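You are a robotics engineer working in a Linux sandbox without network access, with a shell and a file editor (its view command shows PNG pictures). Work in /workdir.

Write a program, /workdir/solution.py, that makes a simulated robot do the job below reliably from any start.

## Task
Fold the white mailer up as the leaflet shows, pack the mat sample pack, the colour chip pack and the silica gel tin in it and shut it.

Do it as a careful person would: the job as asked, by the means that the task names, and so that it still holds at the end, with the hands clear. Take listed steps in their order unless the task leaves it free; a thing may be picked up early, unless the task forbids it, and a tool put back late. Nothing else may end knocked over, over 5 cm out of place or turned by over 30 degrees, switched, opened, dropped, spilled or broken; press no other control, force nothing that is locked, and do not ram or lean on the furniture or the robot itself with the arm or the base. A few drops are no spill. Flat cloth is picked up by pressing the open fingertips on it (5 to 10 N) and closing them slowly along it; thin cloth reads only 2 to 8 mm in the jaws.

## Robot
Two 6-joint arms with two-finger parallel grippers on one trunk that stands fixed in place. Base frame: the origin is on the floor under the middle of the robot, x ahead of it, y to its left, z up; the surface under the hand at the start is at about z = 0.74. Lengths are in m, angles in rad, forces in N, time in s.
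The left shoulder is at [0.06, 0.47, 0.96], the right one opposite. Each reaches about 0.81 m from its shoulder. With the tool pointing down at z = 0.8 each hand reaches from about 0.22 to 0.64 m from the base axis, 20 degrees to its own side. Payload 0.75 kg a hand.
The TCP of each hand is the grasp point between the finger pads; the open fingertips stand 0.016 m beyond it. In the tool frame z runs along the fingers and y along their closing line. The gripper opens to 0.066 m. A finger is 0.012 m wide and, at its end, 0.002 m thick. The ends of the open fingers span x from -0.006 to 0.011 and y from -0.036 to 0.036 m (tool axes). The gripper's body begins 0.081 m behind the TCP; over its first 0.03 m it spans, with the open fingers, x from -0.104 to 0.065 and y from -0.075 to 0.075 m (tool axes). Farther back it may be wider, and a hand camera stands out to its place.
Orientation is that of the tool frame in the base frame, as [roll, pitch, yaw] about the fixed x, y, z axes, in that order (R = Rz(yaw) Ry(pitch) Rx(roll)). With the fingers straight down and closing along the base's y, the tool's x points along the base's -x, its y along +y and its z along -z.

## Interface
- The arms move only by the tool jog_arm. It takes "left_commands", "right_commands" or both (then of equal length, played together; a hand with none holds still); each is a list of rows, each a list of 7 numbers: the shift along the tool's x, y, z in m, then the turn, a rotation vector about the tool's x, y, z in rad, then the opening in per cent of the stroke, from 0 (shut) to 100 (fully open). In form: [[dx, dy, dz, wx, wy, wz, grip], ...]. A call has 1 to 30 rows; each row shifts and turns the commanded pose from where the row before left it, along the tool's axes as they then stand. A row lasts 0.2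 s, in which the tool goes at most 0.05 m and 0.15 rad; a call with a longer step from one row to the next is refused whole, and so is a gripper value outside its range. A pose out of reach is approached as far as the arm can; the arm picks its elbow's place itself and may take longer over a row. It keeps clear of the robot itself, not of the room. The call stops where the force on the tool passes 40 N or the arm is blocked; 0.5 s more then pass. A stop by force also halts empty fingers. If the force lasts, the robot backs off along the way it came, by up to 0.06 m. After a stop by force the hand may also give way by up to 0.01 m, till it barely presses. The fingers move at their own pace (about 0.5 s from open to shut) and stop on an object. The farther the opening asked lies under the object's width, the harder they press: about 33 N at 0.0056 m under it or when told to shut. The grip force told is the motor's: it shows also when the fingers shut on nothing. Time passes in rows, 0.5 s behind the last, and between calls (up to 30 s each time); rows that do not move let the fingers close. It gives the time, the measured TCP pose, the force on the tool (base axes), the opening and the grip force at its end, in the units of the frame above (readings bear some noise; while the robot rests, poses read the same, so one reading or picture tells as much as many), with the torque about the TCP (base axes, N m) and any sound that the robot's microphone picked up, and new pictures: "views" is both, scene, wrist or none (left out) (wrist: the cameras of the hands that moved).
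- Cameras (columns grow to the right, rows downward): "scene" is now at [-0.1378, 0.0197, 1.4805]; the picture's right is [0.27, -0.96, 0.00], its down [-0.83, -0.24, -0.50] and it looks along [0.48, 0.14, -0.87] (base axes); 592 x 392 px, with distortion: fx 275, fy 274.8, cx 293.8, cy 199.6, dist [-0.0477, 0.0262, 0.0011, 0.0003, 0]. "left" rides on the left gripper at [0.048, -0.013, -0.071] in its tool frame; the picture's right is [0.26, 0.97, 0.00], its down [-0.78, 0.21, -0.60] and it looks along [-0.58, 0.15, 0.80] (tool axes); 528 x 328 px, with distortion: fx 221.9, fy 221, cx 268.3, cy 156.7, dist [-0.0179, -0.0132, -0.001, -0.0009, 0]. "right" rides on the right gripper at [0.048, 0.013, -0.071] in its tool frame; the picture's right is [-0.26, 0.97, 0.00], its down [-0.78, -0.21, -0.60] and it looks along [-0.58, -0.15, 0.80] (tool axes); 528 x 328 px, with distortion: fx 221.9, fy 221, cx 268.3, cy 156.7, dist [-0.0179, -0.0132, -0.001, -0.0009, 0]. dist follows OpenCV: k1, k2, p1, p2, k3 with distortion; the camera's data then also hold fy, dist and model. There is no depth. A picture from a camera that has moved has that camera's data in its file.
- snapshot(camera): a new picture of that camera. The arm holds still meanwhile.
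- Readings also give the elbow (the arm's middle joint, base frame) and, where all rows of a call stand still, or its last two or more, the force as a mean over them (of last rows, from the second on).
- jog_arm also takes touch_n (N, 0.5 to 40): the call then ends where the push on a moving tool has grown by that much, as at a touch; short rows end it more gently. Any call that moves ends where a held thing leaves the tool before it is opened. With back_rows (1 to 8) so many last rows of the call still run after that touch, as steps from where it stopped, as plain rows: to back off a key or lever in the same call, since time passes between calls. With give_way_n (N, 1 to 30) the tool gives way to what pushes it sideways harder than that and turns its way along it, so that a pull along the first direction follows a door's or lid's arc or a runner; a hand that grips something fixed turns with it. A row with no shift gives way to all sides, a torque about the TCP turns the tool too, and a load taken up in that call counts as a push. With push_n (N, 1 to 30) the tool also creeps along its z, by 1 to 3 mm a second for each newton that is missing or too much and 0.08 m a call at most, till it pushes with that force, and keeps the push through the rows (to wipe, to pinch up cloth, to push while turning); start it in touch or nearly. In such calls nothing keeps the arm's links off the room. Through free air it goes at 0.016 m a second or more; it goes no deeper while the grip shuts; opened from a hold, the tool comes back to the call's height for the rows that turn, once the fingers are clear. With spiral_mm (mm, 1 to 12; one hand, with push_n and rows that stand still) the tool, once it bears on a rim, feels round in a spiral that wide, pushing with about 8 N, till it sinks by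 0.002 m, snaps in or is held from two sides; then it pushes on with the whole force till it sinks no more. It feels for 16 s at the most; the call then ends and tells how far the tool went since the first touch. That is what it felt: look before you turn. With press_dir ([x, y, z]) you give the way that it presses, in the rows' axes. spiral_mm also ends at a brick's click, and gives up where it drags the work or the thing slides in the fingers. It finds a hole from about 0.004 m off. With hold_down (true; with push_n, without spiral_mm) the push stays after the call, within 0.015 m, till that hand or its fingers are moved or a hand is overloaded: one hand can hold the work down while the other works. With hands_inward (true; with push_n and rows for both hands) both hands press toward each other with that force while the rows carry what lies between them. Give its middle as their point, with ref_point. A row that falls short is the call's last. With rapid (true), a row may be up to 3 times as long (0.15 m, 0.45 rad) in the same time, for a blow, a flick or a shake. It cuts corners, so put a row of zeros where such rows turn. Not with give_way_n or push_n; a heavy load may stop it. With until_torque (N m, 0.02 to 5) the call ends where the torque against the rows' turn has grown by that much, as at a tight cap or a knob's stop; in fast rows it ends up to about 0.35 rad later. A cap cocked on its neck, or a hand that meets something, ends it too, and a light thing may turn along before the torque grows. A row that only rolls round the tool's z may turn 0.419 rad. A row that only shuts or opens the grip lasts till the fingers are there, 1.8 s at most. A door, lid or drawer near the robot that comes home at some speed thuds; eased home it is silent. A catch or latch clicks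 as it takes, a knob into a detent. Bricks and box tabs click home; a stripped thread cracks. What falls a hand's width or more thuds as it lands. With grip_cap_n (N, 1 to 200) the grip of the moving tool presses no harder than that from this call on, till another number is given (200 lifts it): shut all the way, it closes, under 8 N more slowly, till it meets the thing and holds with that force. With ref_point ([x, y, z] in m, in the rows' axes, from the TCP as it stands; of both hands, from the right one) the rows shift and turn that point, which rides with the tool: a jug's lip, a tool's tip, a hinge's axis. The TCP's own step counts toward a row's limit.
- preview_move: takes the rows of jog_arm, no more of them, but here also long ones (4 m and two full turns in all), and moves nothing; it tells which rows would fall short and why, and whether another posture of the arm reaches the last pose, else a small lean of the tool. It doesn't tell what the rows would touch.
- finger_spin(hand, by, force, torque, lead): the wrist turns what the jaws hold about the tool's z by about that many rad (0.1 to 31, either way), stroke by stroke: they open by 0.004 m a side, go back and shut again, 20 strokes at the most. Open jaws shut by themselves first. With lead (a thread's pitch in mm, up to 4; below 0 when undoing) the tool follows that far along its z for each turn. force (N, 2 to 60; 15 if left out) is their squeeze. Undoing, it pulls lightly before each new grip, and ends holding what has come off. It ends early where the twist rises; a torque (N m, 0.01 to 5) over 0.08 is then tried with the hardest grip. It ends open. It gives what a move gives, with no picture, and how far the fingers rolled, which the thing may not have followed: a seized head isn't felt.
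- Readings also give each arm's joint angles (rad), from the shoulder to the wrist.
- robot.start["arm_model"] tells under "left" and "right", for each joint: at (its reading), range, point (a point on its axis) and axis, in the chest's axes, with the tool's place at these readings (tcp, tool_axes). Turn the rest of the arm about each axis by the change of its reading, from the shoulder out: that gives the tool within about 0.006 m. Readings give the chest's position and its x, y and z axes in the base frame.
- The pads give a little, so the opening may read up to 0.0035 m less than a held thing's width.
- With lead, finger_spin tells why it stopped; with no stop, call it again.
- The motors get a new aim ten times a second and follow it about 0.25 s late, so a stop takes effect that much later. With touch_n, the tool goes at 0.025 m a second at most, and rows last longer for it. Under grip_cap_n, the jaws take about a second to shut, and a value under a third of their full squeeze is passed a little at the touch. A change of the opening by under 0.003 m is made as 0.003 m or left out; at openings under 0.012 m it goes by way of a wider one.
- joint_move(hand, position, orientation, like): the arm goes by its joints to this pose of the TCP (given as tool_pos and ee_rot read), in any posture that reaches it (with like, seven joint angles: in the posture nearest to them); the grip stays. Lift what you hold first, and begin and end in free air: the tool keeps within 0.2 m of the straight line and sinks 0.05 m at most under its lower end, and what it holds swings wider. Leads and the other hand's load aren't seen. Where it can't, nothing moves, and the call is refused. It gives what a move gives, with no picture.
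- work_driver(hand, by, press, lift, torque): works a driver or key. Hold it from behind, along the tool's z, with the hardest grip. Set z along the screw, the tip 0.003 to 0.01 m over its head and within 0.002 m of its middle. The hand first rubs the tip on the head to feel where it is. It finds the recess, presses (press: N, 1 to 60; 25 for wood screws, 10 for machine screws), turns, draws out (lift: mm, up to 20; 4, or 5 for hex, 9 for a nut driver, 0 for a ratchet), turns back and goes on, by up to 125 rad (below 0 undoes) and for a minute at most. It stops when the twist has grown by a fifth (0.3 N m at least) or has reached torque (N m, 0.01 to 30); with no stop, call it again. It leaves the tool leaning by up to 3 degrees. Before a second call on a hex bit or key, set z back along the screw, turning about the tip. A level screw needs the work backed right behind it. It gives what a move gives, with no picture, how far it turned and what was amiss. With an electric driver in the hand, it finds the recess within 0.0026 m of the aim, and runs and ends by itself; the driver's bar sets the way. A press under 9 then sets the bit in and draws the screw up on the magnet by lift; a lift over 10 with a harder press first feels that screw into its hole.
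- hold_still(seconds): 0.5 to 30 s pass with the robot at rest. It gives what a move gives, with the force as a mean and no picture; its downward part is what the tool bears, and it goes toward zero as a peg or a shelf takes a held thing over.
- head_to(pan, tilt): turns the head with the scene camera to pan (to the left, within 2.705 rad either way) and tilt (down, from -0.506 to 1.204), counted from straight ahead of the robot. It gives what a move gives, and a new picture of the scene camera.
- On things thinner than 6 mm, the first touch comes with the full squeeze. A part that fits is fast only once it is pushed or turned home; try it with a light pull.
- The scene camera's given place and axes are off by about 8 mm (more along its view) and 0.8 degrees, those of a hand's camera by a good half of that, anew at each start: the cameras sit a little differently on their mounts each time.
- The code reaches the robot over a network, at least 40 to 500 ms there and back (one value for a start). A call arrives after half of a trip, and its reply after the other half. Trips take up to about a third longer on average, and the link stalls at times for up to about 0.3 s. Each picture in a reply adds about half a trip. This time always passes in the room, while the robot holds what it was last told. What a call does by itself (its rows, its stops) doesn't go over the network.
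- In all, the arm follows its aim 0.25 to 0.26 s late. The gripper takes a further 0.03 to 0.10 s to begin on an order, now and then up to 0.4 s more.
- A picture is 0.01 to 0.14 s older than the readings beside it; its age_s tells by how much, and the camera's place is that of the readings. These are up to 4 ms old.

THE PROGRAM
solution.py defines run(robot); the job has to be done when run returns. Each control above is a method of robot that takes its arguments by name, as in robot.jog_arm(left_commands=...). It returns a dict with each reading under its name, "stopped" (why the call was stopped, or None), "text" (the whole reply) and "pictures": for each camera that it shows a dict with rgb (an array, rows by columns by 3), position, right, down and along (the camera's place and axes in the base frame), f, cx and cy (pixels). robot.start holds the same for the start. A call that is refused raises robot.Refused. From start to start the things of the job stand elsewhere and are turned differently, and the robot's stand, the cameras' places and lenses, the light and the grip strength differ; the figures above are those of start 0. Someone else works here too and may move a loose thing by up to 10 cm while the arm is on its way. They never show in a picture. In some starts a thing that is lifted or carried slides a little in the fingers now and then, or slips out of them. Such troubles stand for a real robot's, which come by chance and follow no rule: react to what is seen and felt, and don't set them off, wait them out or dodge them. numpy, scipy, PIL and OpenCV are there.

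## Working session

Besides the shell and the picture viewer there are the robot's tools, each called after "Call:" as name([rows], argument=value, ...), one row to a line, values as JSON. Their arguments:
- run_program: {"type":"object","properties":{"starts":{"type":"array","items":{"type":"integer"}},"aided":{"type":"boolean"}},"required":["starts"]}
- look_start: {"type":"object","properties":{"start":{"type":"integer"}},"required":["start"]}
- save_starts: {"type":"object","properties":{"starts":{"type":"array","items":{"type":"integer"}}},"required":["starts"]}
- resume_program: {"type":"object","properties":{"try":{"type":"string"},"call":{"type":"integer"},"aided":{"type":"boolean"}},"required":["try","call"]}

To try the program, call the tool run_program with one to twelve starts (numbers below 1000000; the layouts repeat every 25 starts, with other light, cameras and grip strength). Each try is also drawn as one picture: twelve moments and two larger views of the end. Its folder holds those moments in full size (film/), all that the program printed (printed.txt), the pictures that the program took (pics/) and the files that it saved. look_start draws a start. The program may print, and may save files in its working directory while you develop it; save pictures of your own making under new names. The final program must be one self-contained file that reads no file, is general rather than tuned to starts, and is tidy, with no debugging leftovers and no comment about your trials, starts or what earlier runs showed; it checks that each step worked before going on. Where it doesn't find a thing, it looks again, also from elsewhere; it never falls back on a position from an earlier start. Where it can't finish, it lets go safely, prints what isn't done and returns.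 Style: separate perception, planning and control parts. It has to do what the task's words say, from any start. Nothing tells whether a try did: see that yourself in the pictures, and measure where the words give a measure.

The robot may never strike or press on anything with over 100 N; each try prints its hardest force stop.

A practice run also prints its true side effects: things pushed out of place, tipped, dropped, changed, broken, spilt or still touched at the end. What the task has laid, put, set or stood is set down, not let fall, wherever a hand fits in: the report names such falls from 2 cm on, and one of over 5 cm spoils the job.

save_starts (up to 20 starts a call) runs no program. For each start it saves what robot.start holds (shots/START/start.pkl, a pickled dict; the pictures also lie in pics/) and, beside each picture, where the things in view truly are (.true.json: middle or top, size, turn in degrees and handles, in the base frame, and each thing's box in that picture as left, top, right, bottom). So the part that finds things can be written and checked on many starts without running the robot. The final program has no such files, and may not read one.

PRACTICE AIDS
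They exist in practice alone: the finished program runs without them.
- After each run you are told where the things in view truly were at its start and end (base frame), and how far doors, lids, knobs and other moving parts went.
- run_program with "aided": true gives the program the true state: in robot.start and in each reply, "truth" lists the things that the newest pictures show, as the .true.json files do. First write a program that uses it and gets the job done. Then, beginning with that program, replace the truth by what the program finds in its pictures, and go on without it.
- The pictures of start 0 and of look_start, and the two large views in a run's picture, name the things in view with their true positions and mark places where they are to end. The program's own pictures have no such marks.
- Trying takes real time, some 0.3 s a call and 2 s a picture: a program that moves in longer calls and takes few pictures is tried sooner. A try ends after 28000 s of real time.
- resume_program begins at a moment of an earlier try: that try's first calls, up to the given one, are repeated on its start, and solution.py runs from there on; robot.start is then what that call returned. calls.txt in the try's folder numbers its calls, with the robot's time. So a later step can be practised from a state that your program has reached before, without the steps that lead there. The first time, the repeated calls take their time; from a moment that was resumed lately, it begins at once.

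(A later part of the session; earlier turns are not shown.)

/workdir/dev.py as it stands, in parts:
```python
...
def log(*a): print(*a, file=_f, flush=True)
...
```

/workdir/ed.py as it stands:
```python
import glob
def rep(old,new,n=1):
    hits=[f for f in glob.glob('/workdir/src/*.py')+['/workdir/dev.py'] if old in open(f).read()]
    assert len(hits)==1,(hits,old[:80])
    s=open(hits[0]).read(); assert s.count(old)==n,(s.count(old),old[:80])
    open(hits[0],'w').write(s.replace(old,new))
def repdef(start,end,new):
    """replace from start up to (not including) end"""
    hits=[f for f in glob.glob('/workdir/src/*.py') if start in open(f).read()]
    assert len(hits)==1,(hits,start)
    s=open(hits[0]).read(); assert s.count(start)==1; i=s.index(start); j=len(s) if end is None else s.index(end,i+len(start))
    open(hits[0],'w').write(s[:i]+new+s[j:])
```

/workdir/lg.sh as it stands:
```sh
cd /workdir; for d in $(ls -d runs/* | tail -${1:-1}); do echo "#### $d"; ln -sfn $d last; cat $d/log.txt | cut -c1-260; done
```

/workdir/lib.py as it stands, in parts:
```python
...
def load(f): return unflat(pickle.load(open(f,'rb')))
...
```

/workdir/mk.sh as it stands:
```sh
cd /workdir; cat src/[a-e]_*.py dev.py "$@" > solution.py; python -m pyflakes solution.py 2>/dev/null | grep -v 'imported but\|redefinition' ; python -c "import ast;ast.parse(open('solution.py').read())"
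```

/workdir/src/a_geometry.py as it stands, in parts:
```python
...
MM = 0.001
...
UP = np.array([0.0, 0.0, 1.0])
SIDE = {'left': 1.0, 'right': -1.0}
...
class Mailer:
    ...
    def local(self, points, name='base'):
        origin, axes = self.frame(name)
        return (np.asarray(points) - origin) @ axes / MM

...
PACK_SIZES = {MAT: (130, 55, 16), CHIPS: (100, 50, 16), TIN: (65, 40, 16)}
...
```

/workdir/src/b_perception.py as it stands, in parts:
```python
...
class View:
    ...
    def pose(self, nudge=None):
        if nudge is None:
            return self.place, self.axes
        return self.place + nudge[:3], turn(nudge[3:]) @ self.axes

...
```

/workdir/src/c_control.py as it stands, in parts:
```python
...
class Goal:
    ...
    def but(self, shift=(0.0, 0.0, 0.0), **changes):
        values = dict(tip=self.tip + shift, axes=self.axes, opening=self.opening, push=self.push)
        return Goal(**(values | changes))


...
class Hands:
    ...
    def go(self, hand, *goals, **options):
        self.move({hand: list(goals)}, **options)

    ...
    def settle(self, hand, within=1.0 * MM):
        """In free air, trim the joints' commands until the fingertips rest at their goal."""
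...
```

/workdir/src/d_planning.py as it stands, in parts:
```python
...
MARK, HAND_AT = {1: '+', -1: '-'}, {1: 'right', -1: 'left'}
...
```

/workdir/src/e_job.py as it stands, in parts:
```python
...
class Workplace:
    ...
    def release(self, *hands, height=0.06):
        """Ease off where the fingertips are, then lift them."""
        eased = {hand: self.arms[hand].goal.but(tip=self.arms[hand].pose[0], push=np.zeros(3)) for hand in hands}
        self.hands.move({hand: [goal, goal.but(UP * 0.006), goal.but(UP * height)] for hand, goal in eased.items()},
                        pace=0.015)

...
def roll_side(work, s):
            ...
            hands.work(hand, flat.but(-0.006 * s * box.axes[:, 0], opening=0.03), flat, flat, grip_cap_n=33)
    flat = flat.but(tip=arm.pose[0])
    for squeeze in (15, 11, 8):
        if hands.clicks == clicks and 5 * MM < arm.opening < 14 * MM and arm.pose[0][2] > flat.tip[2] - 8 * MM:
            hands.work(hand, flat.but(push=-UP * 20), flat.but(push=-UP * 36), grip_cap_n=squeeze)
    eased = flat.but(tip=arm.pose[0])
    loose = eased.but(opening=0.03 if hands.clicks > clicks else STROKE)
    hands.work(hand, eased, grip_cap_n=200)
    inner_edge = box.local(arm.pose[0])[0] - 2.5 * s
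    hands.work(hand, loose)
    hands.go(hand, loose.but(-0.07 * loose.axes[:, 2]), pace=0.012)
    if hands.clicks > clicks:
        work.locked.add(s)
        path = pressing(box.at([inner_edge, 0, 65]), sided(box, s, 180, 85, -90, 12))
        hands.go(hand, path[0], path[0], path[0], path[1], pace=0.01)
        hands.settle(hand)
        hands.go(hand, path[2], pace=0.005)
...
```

Call:
resume_program(try="118_start79", call=210, aided=true)

```text
start 79: the program ran to its end; ended at 496 s after 73 calls; force stops 0; side effects: none; picture: runs/119_start79/film.png
truly, at the start (base frame, m): white mailer middle [0.317, 0.014, 0.741], turned -81.0 degrees; mat sample pack middle [0.493, -0.233, 0.748], turned -106.0 degrees; white mailer inside top [0.321, 0.014, 0.743], turned -81.0 degrees; colour chip pack middle [0.463, 0.312, 0.748], turned 12.0 degrees; silica gel tin middle [0.326, 0.387, 0.748], turned 12.0 degrees; white mailer left lid wing middle [0.461, 0.149, 0.741], turned to 0.0 degrees (shut 90.0, open 0.0); white mailer left back ear middle [0.378, 0.144, 0.741], turned to 0.0 degrees (shut 90.0, open 0.0); white mailer left inner wall middle [0.285, 0.207, 0.741], turned to 0.0 degrees (shut 90.0, open 0.0); white mailer left wall top middle [0.29, 0.174, 0.741], turned to 0.0 degrees (shut 90.0, open 0.0); white mailer right front ear middle [0.256, -0.116, 0.741], turned to -0.0 degrees (shut 90.0, open 0.0); white mailer front wall middle [0.235, 0.0, 0.741], turned to -0.0 degrees (shut 90.0, open 0.0); white mailer left outer wall middle [0.296, 0.141, 0.741], turned to -0.0 degrees (shut 90.0, open 0.0); white mailer right outer wall middle [0.338, -0.113, 0.741], turned to -0.0 degrees (shut 90.0, open 0.0); white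 mailer right wall top middle [0.344, -0.147, 0.741], turned to 0.0 degrees (shut 90.0, open 0.0); white mailer right back ear middle [0.417, -0.089, 0.741], turned to 0.0 degrees (shut 90.0, open 0.0); white mailer back wall middle [0.399, 0.027, 0.741], turned to -0.0 degrees (shut 90.0, open 0.0)
truly, at the end (base frame, m): white mailer middle [0.41, 0.008, 0.742], turned -83.0 degrees; mat sample pack middle [0.427, -0.369, 0.748], turned 0.0 degrees; white mailer inside top [0.414, 0.008, 0.743], turned -83.0 degrees; colour chip pack middle [0.431, 0.373, 0.748], turned -180.0 degrees; silica gel tin middle [0.326, 0.387, 0.748], turned 12.0 degrees; white mailer left front ear middle [0.338, 0.118, 0.77], turned to -11.5 degrees (shut 90.0, open 0.0); white mailer right front ear middle [0.366, -0.116, 0.77], turned to -11.5 degrees (shut 90.0, open 0.0); white mailer left inner wall middle [0.387, 0.201, 0.75], turned to 15.8 degrees (shut 90.0, open 0.0); white mailer left wall top middle [0.39, 0.17, 0.742], turned to 0.8 degrees (shut 90.0, open 0.0); white mailer left outer wall middle [0.395, 0.136, 0.742], turned to 0.1 degrees (shut 90.0, open 0.0); white mailer front wall middle [0.356, 0.001, 0.772], turned to 86.7 degrees (shut 90.0, open 0.0); white mailer left back ear middle [0.47, 0.134, 0.76], turned to 0.0 degrees (shut 90.0, open 0.0); white mailer left lid wing middle [0.534, 0.133, 0.814], turned to 0.1 degrees (shut 90.0, open 0.0); white mailer right outer wall middle [0.426, -0.12, 0.742], turned to 0.1 degrees (shut 90.0, open 0.0); white mailer right wall top middle [0.43, -0.154, 0.742], turned to -0.3 degrees (shut 90.0, open 0.0); white mailer right inner wall middle [0.434, -0.186, 0.75], turned to 16.5 degrees (shut 90.0, open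 0.0)
truly, parts that move: white mailer left lid wing turns from 90 (shut) to 0 (open) degrees: 0 at the start, 0 to 0.2 on the way, 0.1 at the end; white mailer left back ear turns from 90 (shut) to 0 (open) degrees: 0 at the start, 0 to 0 on the way, 0 at the end; white mailer left inner wall turns from 90 (shut) to 0 (open) degrees: 0 at the start, 0 to 34.6 on the way, 15.8 at the end; white mailer left wall top turns from 90 (shut) to 0 (open) degrees: 0 at the start, 0 to 6.4 on the way, 0.8 at the end; white mailer right front ear turns from 90 (shut) to 0 (open) degrees: -0 at the start, -25.2 to -0 on the way, -11.5 at the end; white mailer front wall turns from 90 (shut) to 0 (open) degrees: -0 at the start, -0 to 145.4 on the way, 86.7 at the end; white mailer left outer wall turns from 90 (shut) to 0 (open) degrees: -0 at the start, -0.2 to 0.7 on the way, 0.1 at the end; white mailer right outer wall turns from 90 (shut) to 0 (open) degrees: -0 at the start, -0.1 to 0.2 on the way, 0.1 at the end
```

Call:
resume_program(try="118_start98", call=302, aided=true)

```text
start 98: the program ran to its end; ended at 650 s after 74 calls; force stops 0; side effects: none; picture: runs/120_start98/film.png
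truly, at the start (base frame, m): white mailer middle [0.273, -0.023, 0.741], turned -92.0 degrees; mat sample pack middle [0.539, -0.395, 0.748], turned 86.0 degrees; white mailer inside top [0.277, -0.023, 0.743], turned -92.0 degrees; colour chip pack middle [0.265, 0.313, 0.748], turned 101.0 degrees; silica gel tin middle [0.515, 0.195, 0.748], turned -83.0 degrees; white mailer right back ear middle [0.35, -0.144, 0.741], turned to 0.0 degrees (shut 90.0, open 0.0); white mailer left back ear middle [0.359, 0.092, 0.741], turned to 0.0 degrees (shut 90.0, open 0.0); white mailer right lid wing middle [0.434, -0.138, 0.741], turned to 0.0 degrees (shut 90.0, open 0.0); white mailer left lid wing middle [0.441, 0.08, 0.741], turned to 0.0 degrees (shut 90.0, open 0.0); white mailer left inner wall middle [0.28, 0.173, 0.741], turned to 0.0 degrees (shut 90.0, open 0.0); white mailer left wall top middle [0.279, 0.14, 0.741], turned to 0.0 degrees (shut 90.0, open 0.0); white mailer right wall top middle [0.267, -0.186, 0.741], turned to 0.0 degrees (shut 90.0, open 0.0); white mailer right outer wall middle [0.268, -0.152, 0.741], turned to -0.0 degrees (shut 90.0, open 0.0); white mailer left outer wall middle [0.278, 0.106, 0.741], turned to -0.0 degrees (shut 90.0, open 0.0); white mailer right inner wall middle [0.266, -0.219, 0.741], turned to 0.0 degrees (shut 90.0, open 0.0); white mailer back wall middle [0.356, -0.026, 0.741], turned to -0.0 degrees (shut 90.0, open 0.0)
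truly, at the end (base frame, m): white mailer middle [0.416, 0.006, 0.742], turned -85.0 degrees; mat sample pack middle [0.432, -0.367, 0.748], turned -180.0 degrees; white mailer inside top [0.42, 0.007, 0.743], turned -85.0 degrees; colour chip pack middle [0.335, 0.371, 0.748], turned 180.0 degrees; silica gel tin middle [0.487, 0.372, 0.748], turned -180.0 degrees; white mailer left front ear middle [0.348, 0.118, 0.77], turned to -6.2 degrees (shut 90.0, open 0.0); white mailer right front ear middle [0.37, -0.116, 0.77], turned to -6.2 degrees (shut 90.0, open 0.0); white mailer left inner wall middle [0.398, 0.2, 0.75], turned to 16.2 degrees (shut 90.0, open 0.0); white mailer left wall top middle [0.401, 0.168, 0.742], turned to 0.1 degrees (shut 90.0, open 0.0); white mailer left outer wall middle [0.404, 0.135, 0.742], turned to 0.0 degrees (shut 90.0, open 0.0); white mailer front wall middle [0.361, 0.001, 0.772], turned to 85.0 degrees (shut 90.0, open 0.0); white mailer left back ear middle [0.48, 0.131, 0.76], turned to 0.0 degrees (shut 90.0, open 0.0); white mailer left lid wing middle [0.545, 0.128, 0.812], turned to 0.1 degrees (shut 90.0, open 0.0); white mailer right outer wall middle [0.428, -0.122, 0.742], turned to 0.1 degrees (shut 90.0, open 0.0); white mailer right wall top middle [0.431, -0.156, 0.742], turned to -0.3 degrees (shut 90.0, open 0.0); white mailer right inner wall middle [0.434, -0.188, 0.75], turned to 16.4 degrees (shut 90.0, open 0.0)
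truly, parts that move: white mailer right back ear turns from 90 (shut) to 0 (open) degrees: 0 at the start, 0 to 0 on the way, 0 at the end; white mailer left back ear turns from 90 (shut) to 0 (open) degrees: 0 at the start, 0 to 0 on the way, 0 at the end; white mailer right lid wing turns from 90 (shut) to 0 (open) degrees: 0 at the start, 0 to 17.5 on the way, 5.2 at the end; white mailer left lid wing turns from 90 (shut) to 0 (open) degrees: 0 at the start, 0 to 0.1 on the way, 0.1 at the end; white mailer left inner wall turns from 90 (shut) to 0 (open) degrees: 0 at the start, 0 to 35.5 on the way, 16.2 at the end; white mailer left wall top turns from 90 (shut) to 0 (open) degrees: 0 at the start, 0 to 3 on the way, 0.1 at the end; white mailer right wall top turns from 90 (shut) to 0 (open) degrees: 0 at the start, -0.7 to 1 on the way, -0.3 at the end; white mailer right outer wall turns from 90 (shut) to 0 (open) degrees: -0 at the start, -0.1 to 0.2 on the way, 0.1 at the end
```

Call:
resume_program(try="118_start80", call=266, aided=true)

```text
start 80: the program ran to its end; ended at 701 s after 73 calls; force stops 0; side effects: none; picture: runs/121_start80/film.png
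truly, at the start (base frame, m): white mailer middle [0.268, 0.029, 0.741], turned -99.0 degrees; mat sample pack middle [0.519, -0.276, 0.748], turned 151.0 degrees; white mailer inside top [0.272, 0.029, 0.743], turned -99.0 degrees; colour chip pack middle [0.528, 0.235, 0.748], turned 35.0 degrees; silica gel tin middle [0.358, 0.313, 0.748], turned -143.0 degrees; white mailer left inner wall middle [0.298, 0.223, 0.741], turned to 0.0 degrees (shut 90.0, open 0.0); white mailer left wall top middle [0.293, 0.19, 0.741], turned to 0.0 degrees (shut 90.0, open 0.0); white mailer right back ear middle [0.33, -0.1, 0.741], turned to 0.0 degrees (shut 90.0, open 0.0); white mailer back wall middle [0.35, 0.016, 0.741], turned to -0.0 degrees (shut 90.0, open 0.0); white mailer right lid wing middle [0.413, -0.104, 0.741], turned to 0.0 degrees (shut 90.0, open 0.0); white mailer left back ear middle [0.367, 0.133, 0.741], turned to 0.0 degrees (shut 90.0, open 0.0); white mailer lid middle [0.43, 0.004, 0.741], turned to -0.0 degrees (shut 90.0, open 0.0); white mailer left outer wall middle [0.288, 0.157, 0.741], turned to -0.0 degrees (shut 90.0, open 0.0); white mailer right outer wall middle [0.248, -0.098, 0.741], turned to -0.0 degrees (shut 90.0, open 0.0); white mailer right wall top middle [0.242, -0.132, 0.741], turned to 0.0 degrees (shut 90.0, open 0.0); white mailer left lid wing middle [0.447, 0.112, 0.741], turned to 0.0 degrees (shut 90.0, open 0.0)
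truly, at the end (base frame, m): white mailer middle [0.428, 0.004, 0.741], turned -83.0 degrees; mat sample pack middle [0.438, -0.367, 0.748], turned -179.0 degrees; white mailer inside top [0.432, 0.004, 0.743], turned -83.0 degrees; colour chip pack middle [0.336, 0.373, 0.748], turned -179.0 degrees; silica gel tin middle [0.488, 0.373, 0.748], turned 1.0 degrees; white mailer left front ear middle [0.359, 0.114, 0.77], turned to -1.1 degrees (shut 90.0, open 0.0); white mailer left inner wall middle [0.406, 0.197, 0.75], turned to 16.9 degrees (shut 90.0, open 0.0); white mailer right front ear middle [0.386, -0.12, 0.77], turned to -1.1 degrees (shut 90.0, open 0.0); white mailer left wall top middle [0.409, 0.165, 0.742], turned to 0.2 degrees (shut 90.0, open 0.0); white mailer left outer wall middle [0.413, 0.132, 0.742], turned to 0.0 degrees (shut 90.0, open 0.0); white mailer front wall middle [0.373, -0.003, 0.772], turned to 84.4 degrees (shut 90.0, open 0.0); white mailer left back ear middle [0.489, 0.13, 0.76], turned to -0.0 degrees (shut 90.0, open 0.0); white mailer left lid wing middle [0.555, 0.129, 0.811], turned to 0.1 degrees (shut 90.0, open 0.0); white mailer right outer wall middle [0.443, -0.124, 0.742], turned to 0.0 degrees (shut 90.0, open 0.0); white mailer right wall top middle [0.447, -0.158, 0.742], turned to 0.4 degrees (shut 90.0, open 0.0); white mailer right inner wall middle [0.451, -0.19, 0.75], turned to 15.7 degrees (shut 90.0, open 0.0)
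truly, parts that move: white mailer left inner wall turns from 90 (shut) to 0 (open) degrees: 0 at the start, 0 to 36.4 on the way, 16.9 at the end; white mailer left wall top turns from 90 (shut) to 0 (open) degrees: 0 at the start, 0 to 2.5 on the way, 0.2 at the end; white mailer right back ear turns from 90 (shut) to 0 (open) degrees: 0 at the start, 0 to 0 on the way, -0 at the end; white mailer back wall turns from 90 (shut) to 0 (open) degrees: -0 at the start, -0.4 to 81.7 on the way, 38.8 at the end; white mailer right lid wing turns from 90 (shut) to 0 (open) degrees: 0 at the start, 0 to 19.6 on the way, 7.1 at the end; white mailer left back ear turns from 90 (shut) to 0 (open) degrees: 0 at the start, 0 to 0 on the way, -0 at the end; white mailer lid turns from 90 (shut) to 0 (open) degrees: -0 at the start, -0.4 to 8.1 on the way, -0.4 at the end; white mailer left outer wall turns from 90 (shut) to 0 (open) degrees: -0 at the start, -0.2 to 0.7 on the way, 0 at the end
```

```bash
cd /workdir && sh lg.sh 3 | cut -c1-220
```

```text
#### runs/119_start79
210 raise front wall 27s:  [406,7,-86,t0] B=41 F=48 i+=16 i-=16 w+=7 | d(4,-2,0) w+:0 591/704 pk17,8
245 raise front wall 36s:  [410,8,-83,t0] B=40 F=87 FE+=-12 FE-=-12 i+=16 i-=16 w+=7 | d(5,-2,-0) w+:0 682/823 pk16,16
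stop before raise the back wall 283
calls 283 time 63 cpu 8
#### runs/120_start98
302 raise front wall 25s:  [411,6,-89,t0] B=40 F=44 i+=16 i-=16 w+=5 | d(3,-3,0) w+:0 577/746 pk17,9
   MOVED 357 white  [408.   5. 741. -90.   0.] -> [416.   5. 742. -85.   0.]
338 raise front wall 35s:  [416,6,-85,t0] B=39 F=85 FE+=-6 FE-=-6 i+=16 i-=16 w+=5 | d(4,-2,-0) w+:0 660/856 pk17,15
stop before raise the front wall 376
calls 376 time 61 cpu 8
#### runs/121_start80
266 raise front wall 28s:  [421,3,-89,t0] B=38 F=45 i+=16 i-=17 w+=7 | d(-0,-2,0) w+:0 582/706 pk16,9
   MOVED 321 white  [418.   1. 742. -91.   0.] -> [428.   3. 742. -84.   0.]
301 raise front wall 40s:  [428,4,-83,t0] B=39 F=84 i+=16 i-=17 w+=7 | d(1,-2,-0)  698/827 pk17,14
stop before raise the front wall 339
calls 339 time 69 cpu 8
```

```bash
cd /workdir && cat > exp.py <<'E'
STEPS=1; RESUME=[('118_start74',638),('118_start75',659),('118_start91',931)]
_bd=Workplace.bear_down
def bear_down(W,force,*hands,**k):
    P=W.hands.robot; h=hands[0]; s=-SIDE[h]
    st=lambda: (np.round(W.box.local(W.arms[h].pose[0]),1),round(P.F['top'+MARK[s]],1),round(P.F['inner'+MARK[s]],1),W.arms[h].force)
    if force!=30: return _bd(W,force,*hands,**k)
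    g=W.arms[h].goal; log('before',*st())
    _bd(W,force,*hands,**k); log('pressed',*st())
    for d in (-2.5,2.5,5):
        W.release(h,height=.008); log('  released',*st())
        gg=g.but(W.box.axes[:,0]*s*d*MM); W.hands.go(h,gg.but(UP*.0065),pace=.01); W.hands.settle(h); W.hands.go(h,gg,pace=.005); _bd(W,force,h); log('pressed',d,*st())
Workplace.bear_down=bear_down
E
sh mk.sh exp.py
```

```text
(no output)
```

Call:
resume_program(try="118_start74", call=638, aided=true)

```text
start 74: the program ran to its end; ended at 1233 s after 88 calls; force stops 0; side effects: none; picture: runs/122_start74/film.png
truly, at the start (base frame, m): white mailer middle [0.331, 0.057, 0.741], turned -92.0 degrees; mat sample pack middle [0.515, -0.262, 0.748], turned 73.0 degrees; white mailer inside top [0.335, 0.057, 0.743], turned -92.0 degrees; colour chip pack middle [0.494, 0.244, 0.748], turned 26.0 degrees; silica gel tin middle [0.415, 0.365, 0.748], turned 150.0 degrees; white mailer right front ear middle [0.245, -0.058, 0.741], turned to -0.0 degrees (shut 90.0, open 0.0); white mailer right outer wall middle [0.326, -0.072, 0.741], turned to -0.0 degrees (shut 90.0, open 0.0); white mailer right wall top middle [0.324, -0.106, 0.741], turned to 0.0 degrees (shut 90.0, open 0.0); white mailer right inner wall middle [0.323, -0.139, 0.741], turned to 0.0 degrees (shut 90.0, open 0.0); white mailer front wall middle [0.248, 0.06, 0.741], turned to -0.0 degrees (shut 90.0, open 0.0); white mailer right back ear middle [0.408, -0.064, 0.741], turned to 0.0 degrees (shut 90.0, open 0.0); white mailer left wall top middle [0.338, 0.22, 0.741], turned to 0.0 degrees (shut 90.0, open 0.0); white mailer left inner wall middle [0.339, 0.253, 0.741], turned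 to 0.0 degrees (shut 90.0, open 0.0); white mailer back wall middle [0.414, 0.053, 0.741], turned to -0.0 degrees (shut 90.0, open 0.0); white mailer left outer wall middle [0.337, 0.186, 0.741], turned to -0.0 degrees (shut 90.0, open 0.0); white mailer left back ear middle [0.418, 0.171, 0.741], turned to 0.0 degrees (shut 90.0, open 0.0)
truly, at the end (base frame, m): white mailer middle [0.413, 0.0, 0.741], turned -87.0 degrees; mat sample pack middle [0.427, -0.374, 0.748], turned 180.0 degrees; white mailer inside top [0.417, 0.0, 0.743], turned -87.0 degrees; colour chip pack middle [0.32, 0.405, 0.748], turned 179.0 degrees; silica gel tin middle [0.415, 0.365, 0.748], turned 150.0 degrees; white mailer left wall top middle [0.409, 0.095, 0.802], turned to 93.7 degrees (shut 90.0, open 0.0); white mailer left front ear middle [0.379, 0.094, 0.771], turned to 89.4 degrees (shut 90.0, open 0.0); white mailer right front ear middle [0.387, -0.101, 0.771], turned to 78.9 degrees (shut 90.0, open 0.0); white mailer left outer wall middle [0.409, 0.099, 0.772], turned to 89.5 degrees (shut 90.0, open 0.0); white mailer left lid wing middle [0.464, 0.112, 0.854], turned to 0.1 degrees (shut 90.0, open 0.0); white mailer left inner wall middle [0.409, 0.091, 0.772], turned to 85.6 degrees (shut 90.0, open 0.0); white mailer front wall middle [0.36, -0.002, 0.772], turned to 88.0 degrees (shut 90.0, open 0.0); white mailer right lid wing middle [0.472, -0.107, 0.854], turned to 5.6 degrees (shut 90.0, open 0.0); white mailer tuck flap middle [0.472, 0.003, 0.931], turned to -0.0 degrees (shut 90.0, open 0.0); white mailer lid middle [0.469, 0.003, 0.853], turned to 0.2 degrees (shut 90.0, open 0.0); white mailer right back ear middle [0.448, -0.095, 0.771], turned to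 85.2 degrees (shut 90.0, open 0.0)
truly, parts that move: white mailer right front ear turns from 90 (shut) to 0 (open) degrees: -0 at the start, -26.2 to 133.5 on the way, 78.9 at the end; white mailer right outer wall turns from 90 (shut) to 0 (open) degrees: -0 at the start, -0.2 to 0.3 on the way, 0.2 at the end; white mailer right wall top turns from 90 (shut) to 0 (open) degrees: 0 at the start, 0 to 3.7 on the way, 0 at the end; white mailer right inner wall turns from 90 (shut) to 0 (open) degrees: 0 at the start, 0 to 35 on the way, 15.8 at the end; white mailer front wall turns from 90 (shut) to 0 (open) degrees: -0 at the start, -0 to 145.8 on the way, 88 at the end; white mailer right back ear turns from 90 (shut) to 0 (open) degrees: 0 at the start, -27.4 to 143.9 on the way, 85.2 at the end; white mailer left wall top turns from 90 (shut) to 0 (open) degrees: 0 at the start, -0.3 to 96.9 on the way, 93.7 at the end; white mailer left inner wall turns from 90 (shut) to 0 (open) degrees: 0 at the start, 0 to 110.7 on the way, 85.6 at the end
```

Call:
resume_program(try="118_start91", call=931, aided=true)

```text
start 91: the program ran to its end; ended at 1916 s after 87 calls; force stops 0; side effects: none; picture: runs/123_start91/film.png
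truly, at the start (base frame, m): white mailer middle [0.43, -0.067, 0.741], turned 120.0 degrees; mat sample pack middle [0.508, -0.347, 0.748], turned 46.0 degrees; white mailer inside top [0.426, -0.069, 0.743], turned 120.0 degrees; colour chip pack middle [0.353, 0.383, 0.748], turned -41.0 degrees; silica gel tin middle [0.471, 0.176, 0.748], turned -32.0 degrees; white mailer back wall middle [0.358, -0.108, 0.741], turned to -0.0 degrees (shut 90.0, open 0.0); white mailer lid middle [0.288, -0.149, 0.741], turned to -0.0 degrees (shut 90.0, open 0.0); white mailer right inner wall middle [0.331, 0.103, 0.741], turned to 0.0 degrees (shut 90.0, open 0.0); white mailer right wall top middle [0.348, 0.074, 0.741], turned to 0.0 degrees (shut 90.0, open 0.0); white mailer left lid wing middle [0.343, -0.244, 0.741], turned to 0.0 degrees (shut 90.0, open 0.0); white mailer right lid wing middle [0.232, -0.055, 0.741], turned to 0.0 degrees (shut 90.0, open 0.0); white mailer left back ear middle [0.419, -0.21, 0.741], turned to 0.0 degrees (shut 90.0, open 0.0); white mailer right back ear middle [0.3, -0.006, 0.741], turned to 0.0 degrees (shut 90.0, open 0.0); white mailer tuck flap middle [0.22, -0.188, 0.741], turned to -0.0 degrees (shut 90.0, open 0.0); white mailer right outer wall middle [0.365, 0.045, 0.741], turned to -0.0 degrees (shut 90.0, open 0.0); white mailer right front ear middle [0.441, 0.076, 0.741], turned to -0.0 degrees (shut 90.0, open 0.0)
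truly, at the end (base frame, m): white mailer middle [0.417, -0.016, 0.741], turned -92.0 degrees; mat sample pack middle [0.426, -0.373, 0.748], turned 0.0 degrees; white mailer inside top [0.421, -0.016, 0.743], turned -92.0 degrees; colour chip pack middle [0.353, 0.383, 0.748], turned -41.0 degrees; silica gel tin middle [0.496, 0.369, 0.748], turned -1.0 degrees; white mailer right wall top middle [0.414, -0.111, 0.802], turned to 93.2 degrees (shut 90.0, open 0.0); white mailer left wall top middle [0.421, 0.079, 0.802], turned to 91.7 degrees (shut 90.0, open 0.0); white mailer left front ear middle [0.391, 0.08, 0.771], turned to 89.4 degrees (shut 90.0, open 0.0); white mailer right front ear middle [0.384, -0.11, 0.771], turned to 89.4 degrees (shut 90.0, open 0.0); white mailer front wall middle [0.364, -0.014, 0.772], turned to 89.4 degrees (shut 90.0, open 0.0); white mailer right outer wall middle [0.414, -0.114, 0.772], turned to 89.5 degrees (shut 90.0, open 0.0); white mailer right inner wall middle [0.414, -0.107, 0.772], turned to 86.1 degrees (shut 90.0, open 0.0); white mailer left inner wall middle [0.421, 0.076, 0.772], turned to 87.6 degrees (shut 90.0, open 0.0); white mailer left outer wall middle [0.421, 0.083, 0.772], turned to 89.5 degrees (shut 90.0, open 0.0); white mailer right lid wing middle [0.495, -0.128, 0.845], turned to 5.8 degrees (shut 90.0, open 0.0); white mailer left lid wing middle [0.505, 0.09, 0.844], turned to 0.2 degrees (shut 90.0, open 0.0)
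truly, parts that move: white mailer back wall turns from 90 (shut) to 0 (open) degrees: -0 at the start, -0.3 to 148.6 on the way, 89.3 at the end; white mailer lid turns from 90 (shut) to 0 (open) degrees: -0 at the start, -63.3 to 12.2 on the way, -35.7 at the end; white mailer right inner wall turns from 90 (shut) to 0 (open) degrees: 0 at the start, -0.1 to 110 on the way, 86.1 at the end; white mailer right wall top turns from 90 (shut) to 0 (open) degrees: 0 at the start, -0.1 to 98.5 on the way, 93.2 at the end; white mailer left lid wing turns from 90 (shut) to 0 (open) degrees: 0 at the start, 0 to 0.7 on the way, 0.2 at the end; white mailer right lid wing turns from 90 (shut) to 0 (open) degrees: 0 at the start, 0 to 19 on the way, 5.8 at the end; white mailer left back ear turns from 90 (shut) to 0 (open) degrees: 0 at the start, -29.9 to 137.9 on the way, 89.4 at the end; white mailer right back ear turns from 90 (shut) to 0 (open) degrees: 0 at the start, -29.9 to 141.5 on the way, 89.4 at the end
```

```bash
cd /workdir && sh lg.sh 2 | cut -c1-220
```

```text
#### runs/122_start74
   ! 681 heard: click, click
before [-89.2  -0.4  66. ] 81.0 98.2 [-1.9  2.4  3.5]
pressed [-89.5  -0.6  64.6] 87.9 92.5 [ 2.8 -2.5 20.7]
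  released [-89.2  -0.7  71.6] 88.4 91.8 [-0.4 -0.1 -2.4]
pressed -2.5 [-86.5  -0.8  62.1] 94.8 85.6 [ 0.7 -0.7 25.3]
  released [-86.5  -1.8  67.4] 93.7 85.6 [-0.6 -1.  -3.5]
pressed 2.5 [-93.5   0.6  64. ] 93.7 85.6 [ 1.3 -3.  25.6]
  released [-93.6   0.5  72.3] 93.7 85.6 [-0.2  0.4 -2.3]
pressed 5 [-94.9  -0.6  64. ] 93.7 85.6 [ 0.7 -0.2 27.6]
638 lock left side wall 54s:  [413,0,-87,t0] B=88 BE+=85 F=88 FE+=79 i+=16 w+=6 | d(-3,4,1) w+:0 604/990 pk28,18
stop before bend the lid back 726
calls 726 time 54 cpu 5
#### runs/123_start91
   ! 974 heard: click, click
before [88.8  1.  67.5] 81.0 98.2 [-0.3 -1.8  1.9]
pressed [89.3 -0.4 63.4] 94.7 85.7 [ 1.3  1.8 19.9]
  released [87.7  1.1 72.4] 93.7 85.6 [-0.1 -0.3 -2.8]
pressed -2.5 [88.9 -3.1 61.6] 94.9 85.4 [ 4.3  3.1 30.1]
  released [91.6 -6.2 65.4] 94.9 85.4 [ 1.1  0.9 -2.5]
pressed 2.5 [93.  -1.  61.6] 94.5 85.8 [ 0.3  1.1 27.4]
  released [90.7  0.5 71.5] 93.4 85.9 [ 1.5  1.2 -2.5]
pressed 5 [93.6  0.7 61.5] 94.5 85.9 [ 0.  -1.  29.2]
931 lock right side wall 59s:  [417,-16,-92,t0] B=89 F=89 lid=-36 w+=6 | d(-6,3,0) w+:0 554/989 pk18,31
stop before pack the mat sample pack 1018
calls 1018 time 59 cpu 4
```

```bash
cd /workdir && python - <<'E'
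from ed import *
rep("inner_edge = box.local(arm.pose[0])[0] - 2.5 * s","inner_edge = box.local(arm.pose[0])[0] - 3.2 * s")
E
cat src/a_geometry.py
```

```text
"""Fold a roll-end mailer from its flat blank, pack three things in it and shut it.

Parts: geometry (arms and mailer), perception, control, planning and the job itself.
Lengths are in metres and angles in radians, except in the mailer's own frame, where
places are given in millimetres and folds in degrees.
"""
import copy
from collections import Counter
from contextlib import suppress
from functools import partial
from itertools import product

import cv2
import numpy as np
from scipy import fft
from scipy.ndimage import gaussian_filter, map_coordinates, median_filter
from scipy.optimize import least_squares
from scipy.spatial.transform import Rotation

# ======================================================================================
# Geometry
# ======================================================================================

MM = 0.001
TABLE = 0.74
UP = np.array([0.0, 0.0, 1.0])
SIDE = {'left': 1.0, 'right': -1.0}
OTHER = {'left': 'right', 'right': 'left'}


class Trouble(Exception):
    """A step cannot be done as planned."""


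def rot_x(angle):
    c, s = np.cos(angle), np.sin(angle)
    return np.array([[1, 0, 0], [0, c, -s], [0, s, c]])


def rot_y(angle):
    c, s = np.cos(angle), np.sin(angle)
    return np.array([[c, 0, s], [0, 1, 0], [-s, 0, c]])


def rot_z(angle):
    c, s = np.cos(angle), np.sin(angle)
    return np.array([[c, -s, 0], [s, c, 0], [0, 0, 1]])


def turn(vector):
    """The rotation matrix of a rotation vector."""
    return cv2.Rodrigues(np.array(vector, float))[0]


def turn_of(matrix):
    return Rotation.from_matrix(matrix).as_rotvec()


def unit(vectors):
    vectors = np.asarray(vectors, float)
    return vectors / np.maximum(np.linalg.norm(vectors, axis=-1, keepdims=True), 1e-12)


def wrap(angle):
    return (angle + np.pi) % (2 * np.pi) - np.pi


def spaced(start, end, step):
    """Even values from start (left out) to end, at most one step apart."""
    return np.linspace(start, end, max(1, int(np.ceil(abs(end - start) / step))) + 1)[1:]


# ------------------------------------------------------------------------------ the arms

Q_MIN = np.array([-3.0, -1.78, 0.1, -2.95, -1.75, -2.95])
Q_MAX = np.array([3.0, 1.18, 3.05, 2.95, 2.12, 2.95])
UPPER_ARM, FOREARM, HAND = np.array([0.05955, 0.0, 0.3]), 0.3, 0.1998
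FLANGE = np.array([[0, 0, 1.0], [0, 1.0, 0], [-1.0, 0, 0]])
TIP = np.array([3.7, 0.0, 15.5]) * MM        # middle between the fingers' ends, from the TCP
STROKE = 66 * MM


def shoulder(hand):
    return np.array([0.06, 0.47 * SIDE[hand], 0.96])


def linkage(hand, q):
    """TCP, tool axes, and each joint's axis with a point on it."""
    mirror, base = -SIDE[hand], shoulder(hand)
    waist = rot_z(mirror * q[0])
    upper = waist @ rot_y(q[1])
    elbow = base + upper @ UPPER_ARM
    fore = upper @ rot_y(q[2] - np.pi / 2)
    wrist = elbow + fore[:, 0] * FOREARM
    rolled = fore @ rot_x(mirror * q[3])
    bent = rolled @ rot_y(q[4])
    axes = np.array([mirror * UP, waist[:, 1], waist[:, 1], mirror * fore[:, 0], rolled[:, 1],
                     mirror * bent[:, 0]])
    return (wrist + bent[:, 0] * HAND, bent @ rot_x(mirror * q[5]) @ FLANGE, axes,
            np.array([base, base, elbow, wrist, wrist, wrist]))


def forward(hand, q):
    return linkage(hand, q)[:2]


def inverse(hand, tcp, axes, bend=1):
    """Joint angles for a tool pose, or None beyond the reach; bend is the sign of the wrist's bend."""
    mirror = -SIDE[hand]
    wrist = tcp - axes[:, 2] * HAND - shoulder(hand)
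    out, far, upper = np.hypot(*wrist[:2]), np.linalg.norm(wrist), np.linalg.norm(UPPER_ARM)
    cosine = (upper ** 2 + far ** 2 - FOREARM ** 2) / (2 * upper * far)
    if abs(cosine) >= 1:
        return None
    rise = np.arctan2(wrist[2], out) + np.arccos(cosine)
    q1 = mirror * np.arctan2(wrist[1], wrist[0])
    q2 = np.arctan2(UPPER_ARM[2], UPPER_ARM[0]) - rise
    q3 = np.pi / 2 - q2 - np.arctan2(wrist[2] - upper * np.sin(rise), out - upper * np.cos(rise))
    rest = (rot_z(mirror * q1) @ rot_y(q2 + q3 - np.pi / 2)).T @ axes @ FLANGE.T
    return np.array([q1, q2, q3, mirror * np.arctan2(bend * rest[1, 0], -bend * rest[2, 0]),
                     bend * np.arccos(np.clip(rest[0, 0], -1, 1)),
                     mirror * np.arctan2(bend * rest[0, 1], bend * rest[0, 2])])


def posture(hand, tip, axes, bend=1):
    """Joint angles for a pose of the fingertips, within range and with the wrist not straight, or None."""
    q = inverse(hand, tip - axes @ TIP, axes, bend)
    return q if q is not None and np.all(q > Q_MIN) and np.all(q < Q_MAX) and abs(q[4]) > 0.13 else None


def pointing(azimuth, elevation, roll=0.0):
    """Tool axes, from degrees. Without roll the fingers close level and the camera hangs below."""
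    azimuth, elevation, roll = np.radians([azimuth, elevation, roll])
    return rot_z(azimuth) @ rot_y(elevation) @ rot_x(roll) @ FLANGE


def bearing(hand, point):
    """Azimuth in degrees from a hand's shoulder to a point."""
    way = np.asarray(point)[:2] - shoulder(hand)[:2]
    return np.degrees(np.arctan2(way[1], way[0]))


def finger_corners(opening, side, length=35.0):
    """Corners of one finger in the tool frame: four at its end, then four farther back."""
    part = length / 35.0
    rings = ((0.0, (-1.1, 8.6), (0.0, 0.94)),
             (length, (-1.1 - 12.0 * part, 8.6 + 7.3 * part), (3.0 * part, 0.94 + 14.6 * part)))
    return np.array([[x * MM, side * (opening / 2 + y * MM), TIP[2] - back * MM]
                     for back, xs, ys in rings for x in xs for y in ys])


def hand_boxes(hand, opening):
    """Lowest and highest corners of boxes round a hand, in its tool's axes and from its fingertips."""
    half, eye = opening / 2 / MM, -13 * SIDE[hand]
    return np.array([[(-14, -half - 14, -12), (16, half + 14, 16)], [(-29, -half - 27, -81), (25, half + 27, -12)],
                     [(-30, -76, -104), (24, 76, -76)], [(24, eye - 14, -102), (65, eye + 14, -72)],
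                     [(-112, -24, -135), (10, 24, -83)], [(-32, -32, -220), (32, 32, -132)]]) * MM - TIP


def box_points(low, high, step):
    """Points all through a box, its corners among them."""
    return np.stack(np.meshgrid(*[np.r_[a, spaced(a, b, step)] for a, b in zip(low, high)]), -1).reshape(-1, len(low))


# ---------------------------------------------------------------------------- the mailer
# Its frame: X along the base's long side, Y toward the lid, Z up from the table.

CARD = 3.0


class Panel:
    """A rigid piece of the blank: its outline when flat, and the crease that it hangs on."""

    def __init__(self, parent, crease, outward, outline):
        self.parent = parent
        self.outward = np.array([*outward, 0.0])
        self.pivot = self.outward * crease + UP * CARD / 2
        self.axis = np.cross(self.outward, UP)
        outline = np.array(outline, float)
        area = np.sum(outline[:, 0] * np.roll(outline[:, 1], -1) - outline[:, 1] * np.roll(outline[:, 0], -1))
        self.outline = outline if area > 0 else outline[::-1]
        sides = unit(np.roll(self.outline, -1, 0) - self.outline)
        self.inward = np.c_[-sides[:, 1], sides[:, 0]]
        grid = box_points(outline.min(0), outline.max(0), 14)
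        grid = np.vstack([outline, grid[self.depth(grid) > -2]])
        self.points = np.c_[grid, np.full(len(grid), CARD / 2)]

    def depth(self, places):
        """How far places lie within the outline; below zero they lie outside."""
        return np.min(places @ self.inward.T - np.sum(self.outline * self.inward, 1), -1)


def cut_blank():
    """The panels by name, parents first. A name ends in + or - for the side of X."""
    def both_sides(half):
        return half + [(-x, y) for x, y in reversed(half)]

    def band(x0, x1, y0, y1):
        return [(x0, -y0), (x1, -y1), (x1, y1), (x0, y0)]

    panels = {
        'base': Panel(None, 0, (0, 1), both_sides([(98, -52.5), (98, 52.5)])),
        'front': Panel('base', 52.5, (0, -1), both_sides([(94.5, -52.5), (94.5, -112.7)])),
        'back': Panel('base', 52.5, (0, 1), both_sides([(94.5, 52.5), (94.5, 113.5)])),
        'lid': Panel('back', 113.5, (0, 1), both_sides([(87.3, 113.5), (87.3, 214.8)])),
        'tuck': Panel('lid', 214.8, (0, 1), both_sides([(82.4, 214.8), (82.4, 246), (79.5, 257),
                                                        (71.4, 265), (60.4, 268)])),
    }
    ear = [(94.7, 54.5), (140, 55.5), (142.7, 58), (142.7, 95.7), (117.5, 110), (94.7, 111.3)]
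    wing = [(87.3, 115.5), (100, 118.5), (112, 127.5), (125, 141), (138.5, 158.5), (138, 189.5), (87.3, 207.3)]
    for mark, s in (('+', 1), ('-', -1)):
        for name, parent, crease, outline in (
                ('front ear', 'front', 94.7, [(x, -y) for x, y in ear]),
                ('back ear', 'back', 94.7, ear),
                ('wing', 'lid', 87.3, wing),
                ('outer', 'base', 98.2, band(98.2, 159.4, 53.8, 53.8)),
                ('top', 'outer' + mark, 159.4, band(159.4, 166.2, 49.7, 49.5)),
                ('inner', 'top' + mark, 166.2, band(166.2, 224.7, 49.5, 47))):
            panels[name + mark] = Panel(parent, crease, (s, 0), [(s * x, y) for x, y in outline])
    return panels


PANELS = cut_blank()


class Mailer:
    """Where the mailer stands and how far each crease is folded."""

    def __init__(self, x, y, yaw, folds=None):
        self.x, self.y, self.yaw = x, y, yaw
        self.folds = {name: 0.0 for name in PANELS if name != 'base'} | (folds or {})
        self.origin, self.axes = np.array([x, y, TABLE]), rot_z(yaw)
        self._frames = {'base': (self.origin, self.axes)}

    def folded(self, folds):
        return Mailer(self.x, self.y, self.yaw, self.folds | folds)

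    def placed(self, x, y, yaw):
        return Mailer(x, y, yaw, self.folds)

    def frame(self, name):
        """Origin and axes of the flat blank's frame as this panel carries it."""
        if name not in self._frames:
            panel = PANELS[name]
            origin, axes = self.frame(panel.parent)
            swing = turn(panel.axis * np.radians(self.folds[name]))
            self._frames[name] = origin + axes @ (panel.pivot - swing @ panel.pivot) * MM, axes @ swing
        return self._frames[name]

    def frames(self):
        """The origins and axes of all panels."""
        return tuple(map(np.array, zip(*map(self.frame, PANELS))))

    def at(self, places, name='base'):
        """Robot coordinates of places given on a panel of the flat blank."""
        origin, axes = self.frame(name)
        return origin + np.asarray(places, float) @ axes.T * MM

    def local(self, points, name='base'):
        origin, axes = self.frame(name)
        return (np.asarray(points) - origin) @ axes / MM

    def face(self, name, height=CARD):
        outline = PANELS[name].outline
        return self.at(np.c_[outline, np.full(len(outline), height)], name)

    def cloud(self):
        return np.vstack([self.at(panel.points, name) for name, panel in PANELS.items()])

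    def away_from(self, other):
        """How far it stands from another's place, and by how many degrees it is turned against it."""
        return np.linalg.norm(self.origin - other.origin), abs(np.degrees(wrap(self.yaw - other.yaw)))

    def tool(self, azimuth, elevation, roll=0.0):
        """Tool axes with the azimuth counted from the mailer's X."""
        return self.axes @ pointing(azimuth, elevation, roll)


# ------------------------------------------------------------------------ the things to pack

MAT, CHIPS, TIN = 'mat sample pack', 'colour chip pack', 'silica gel tin'
PACK_SIZES = {MAT: (130, 55, 16), CHIPS: (100, 50, 16), TIN: (65, 40, 16)}


class Pack:
    """A box-shaped thing that lies flat, its underside at the height floor, its length along yaw."""

    def __init__(self, name, x, y, yaw, floor=TABLE):
        self.name, self.x, self.y, self.yaw, self.floor = name, x, y, yaw, floor
        self.size = np.array(PACK_SIZES[name]) * MM
        self.origin, self.axes = np.array([x, y, floor]), rot_z(yaw)

    def placed(self, x, y, yaw):
        return Pack(self.name, x, y, yaw, self.floor)

    def cloud(self, step=1.0):
        half = self.size * [0.5, 0.5, 0]
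        return self.origin + box_points(-half, self.size - half, step) @ self.axes.T

    def gap(self, points):
        """How far the nearest of some points is from it, seen from above."""
        beyond = np.abs((points - self.origin) @ self.axes[:, :2]) - self.size[:2] / 2
        return np.linalg.norm(np.maximum(beyond, 0), axis=1).min()
```

```bash
cd /workdir && ls *.py | tr '\n' ' '; cat > t14.py <<'E'
from lib import *
L={}
for k in range(25):
    T={}
    for f in glob.glob(f'shots/{k}/**/*.true.json',recursive=True):
        j=json.load(open(f)); j=j if isinstance(j,list) else j.get('things',j)
        for t in j:
            if t['name']=='white mailer' or t['name'] in PACK_SIZES: T[t['name']]=(t['centre'][0],t['centre'][1],t['yaw'])
    L[k]=T
pickle.dump(L,open('layouts.pkl','wb'))
if __name__=='__main__':
    for k,T in L.items(): print(k,*[('%4.0f %4.0f %4.0f |'%(T[n][0]*1000,T[n][1]*1000,T[n][2])) if n in T else '      ?        |' for n in ('white mailer',*PACK_SIZES)])
E
python t14.py; grep -h "calibrate arms [0-9]" runs/11[378]_*/log.txt | sed 's/.*foot//' | cut -c1-18 | tr '\n' ' '
```

```text
dev.py drop.py dry.py ed.py exp.py exp2.py exp_main.py hand.py inbox.py lib.py mont.py search.py solution.py t.py t1.py t10.py t11.py t12.py t13.py t2.py t3.py t4.py t5.py t6.py t7.py t8.py t9.py 0  358   15 -119 |  509 -293   -3 |  315  342   50 |  536  235 -117 |
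1  471   23   69 |  342 -341 -159 |  380  337   89 |  606  306 -153 |
2  324 -120 -132 |  402 -416   45 |  425  288  -54 |  511  147  -39 |
3  395  149   96 |  427 -337  158 |  317  409 -133 |  507  401  135 |
4  317   14  -81 |  493 -233 -106 |  463  312   12 |  326  387   12 |
5  268   29  -99 |  519 -276  151 |  528  235   35 |  358  313 -143 |
6  356  -43 -142 |  337 -430  -19 |  303  260 -153 |  550  212 -124 |
7  354   41  -92 |  621 -254  118 |  417  331  -97 |  554  305  -56 |
8  353   98  -87 |  463 -273   69 |  420  376 -178 |  547  313  -76 |
9  319  -71  -99 |  496 -332   89 |  458  301   87 |  563  183  127 |
10  311  -34  -94 |  466 -268 -172 |  396  365  145 |  528  152 -104 |
11  343   28 -139 |  356 -311   77 |  338  248  172 |  543  305 -175 |
12  364  -24  -20 |  386 -340   -8 |  227  161  173 |  252  241 -155 |
13  304  121  -56 |  415 -188   44 |  279  522  142 |  474  408 -151 |
14  374   20 -101 |  541 -278 -102 |  347  344   88 |  512  252  140 |
15  388   41  -66 |  534 -230 -137 |  456  432   26 |  631  436  129 |
16  430  -67  120 |  508 -347   46 |  353  383  -41 |  471  176  -32 |
17  343  160  -74 |  351 -203  -24 |  501  464 -104 |  612  362  -10 |
18  352    3  -94 |  623 -295    3 |  281  351  123 |  416  298   15 |
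19  326   87  -80 |  456 -218   65 |  255  383 -162 |  454  344  165 |
20  287   -6  -82 |  475 -277   54 |  326  320  149 |  436  221   26 |
21  351  118 -112 |  533 -353 -102 |  541  266  -85 |  442  432   78 |
22  365 -135  -84 |  478 -423 -179 |  449  233  -52 |  603  112 -112 |
23  273  -23  -92 |  539 -395   86 |  265  313  101 |  515  195  -83 |
24  331   57  -92 |  515 -262   73 |  494  244   26 |  415  365  150 |
 [672.7 650.  906.  [742. 754. 778.]   [706. 694. 686.]   [714. 694. 678.]   [682. 686. 690.]   [722. 734. 750.]   [718.  722.  724.  [668.7 646.  626.  [730. 730. 738.]   [642.  646.  660.  [711.3 730.  906.  [718. 722. 738.]   [694.  686.  676.  [698. 710. 726.]   [702. 714. 726.]   [698. 706. 714.]   [634. 646. 662.]   [686. 674. 662.]   [634. 634. 642.]   [646. 654. 662.]   [850.  830.  819.  [622. 622. 618.]   [612.7 634.  656.  [710. 906. 906.]   [730.  730.  763.  [718. 726. 730.]   [666. 646. 626.]   [726.  730.  732.  [639.3 654.  664.  [707.3 730.  906.  [668.7 646.  906.  [739.3 758.  778.  [702. 690. 686.]   [712.7 690.  674.  [686. 686. 690.]   [722.  734.  748. 
```

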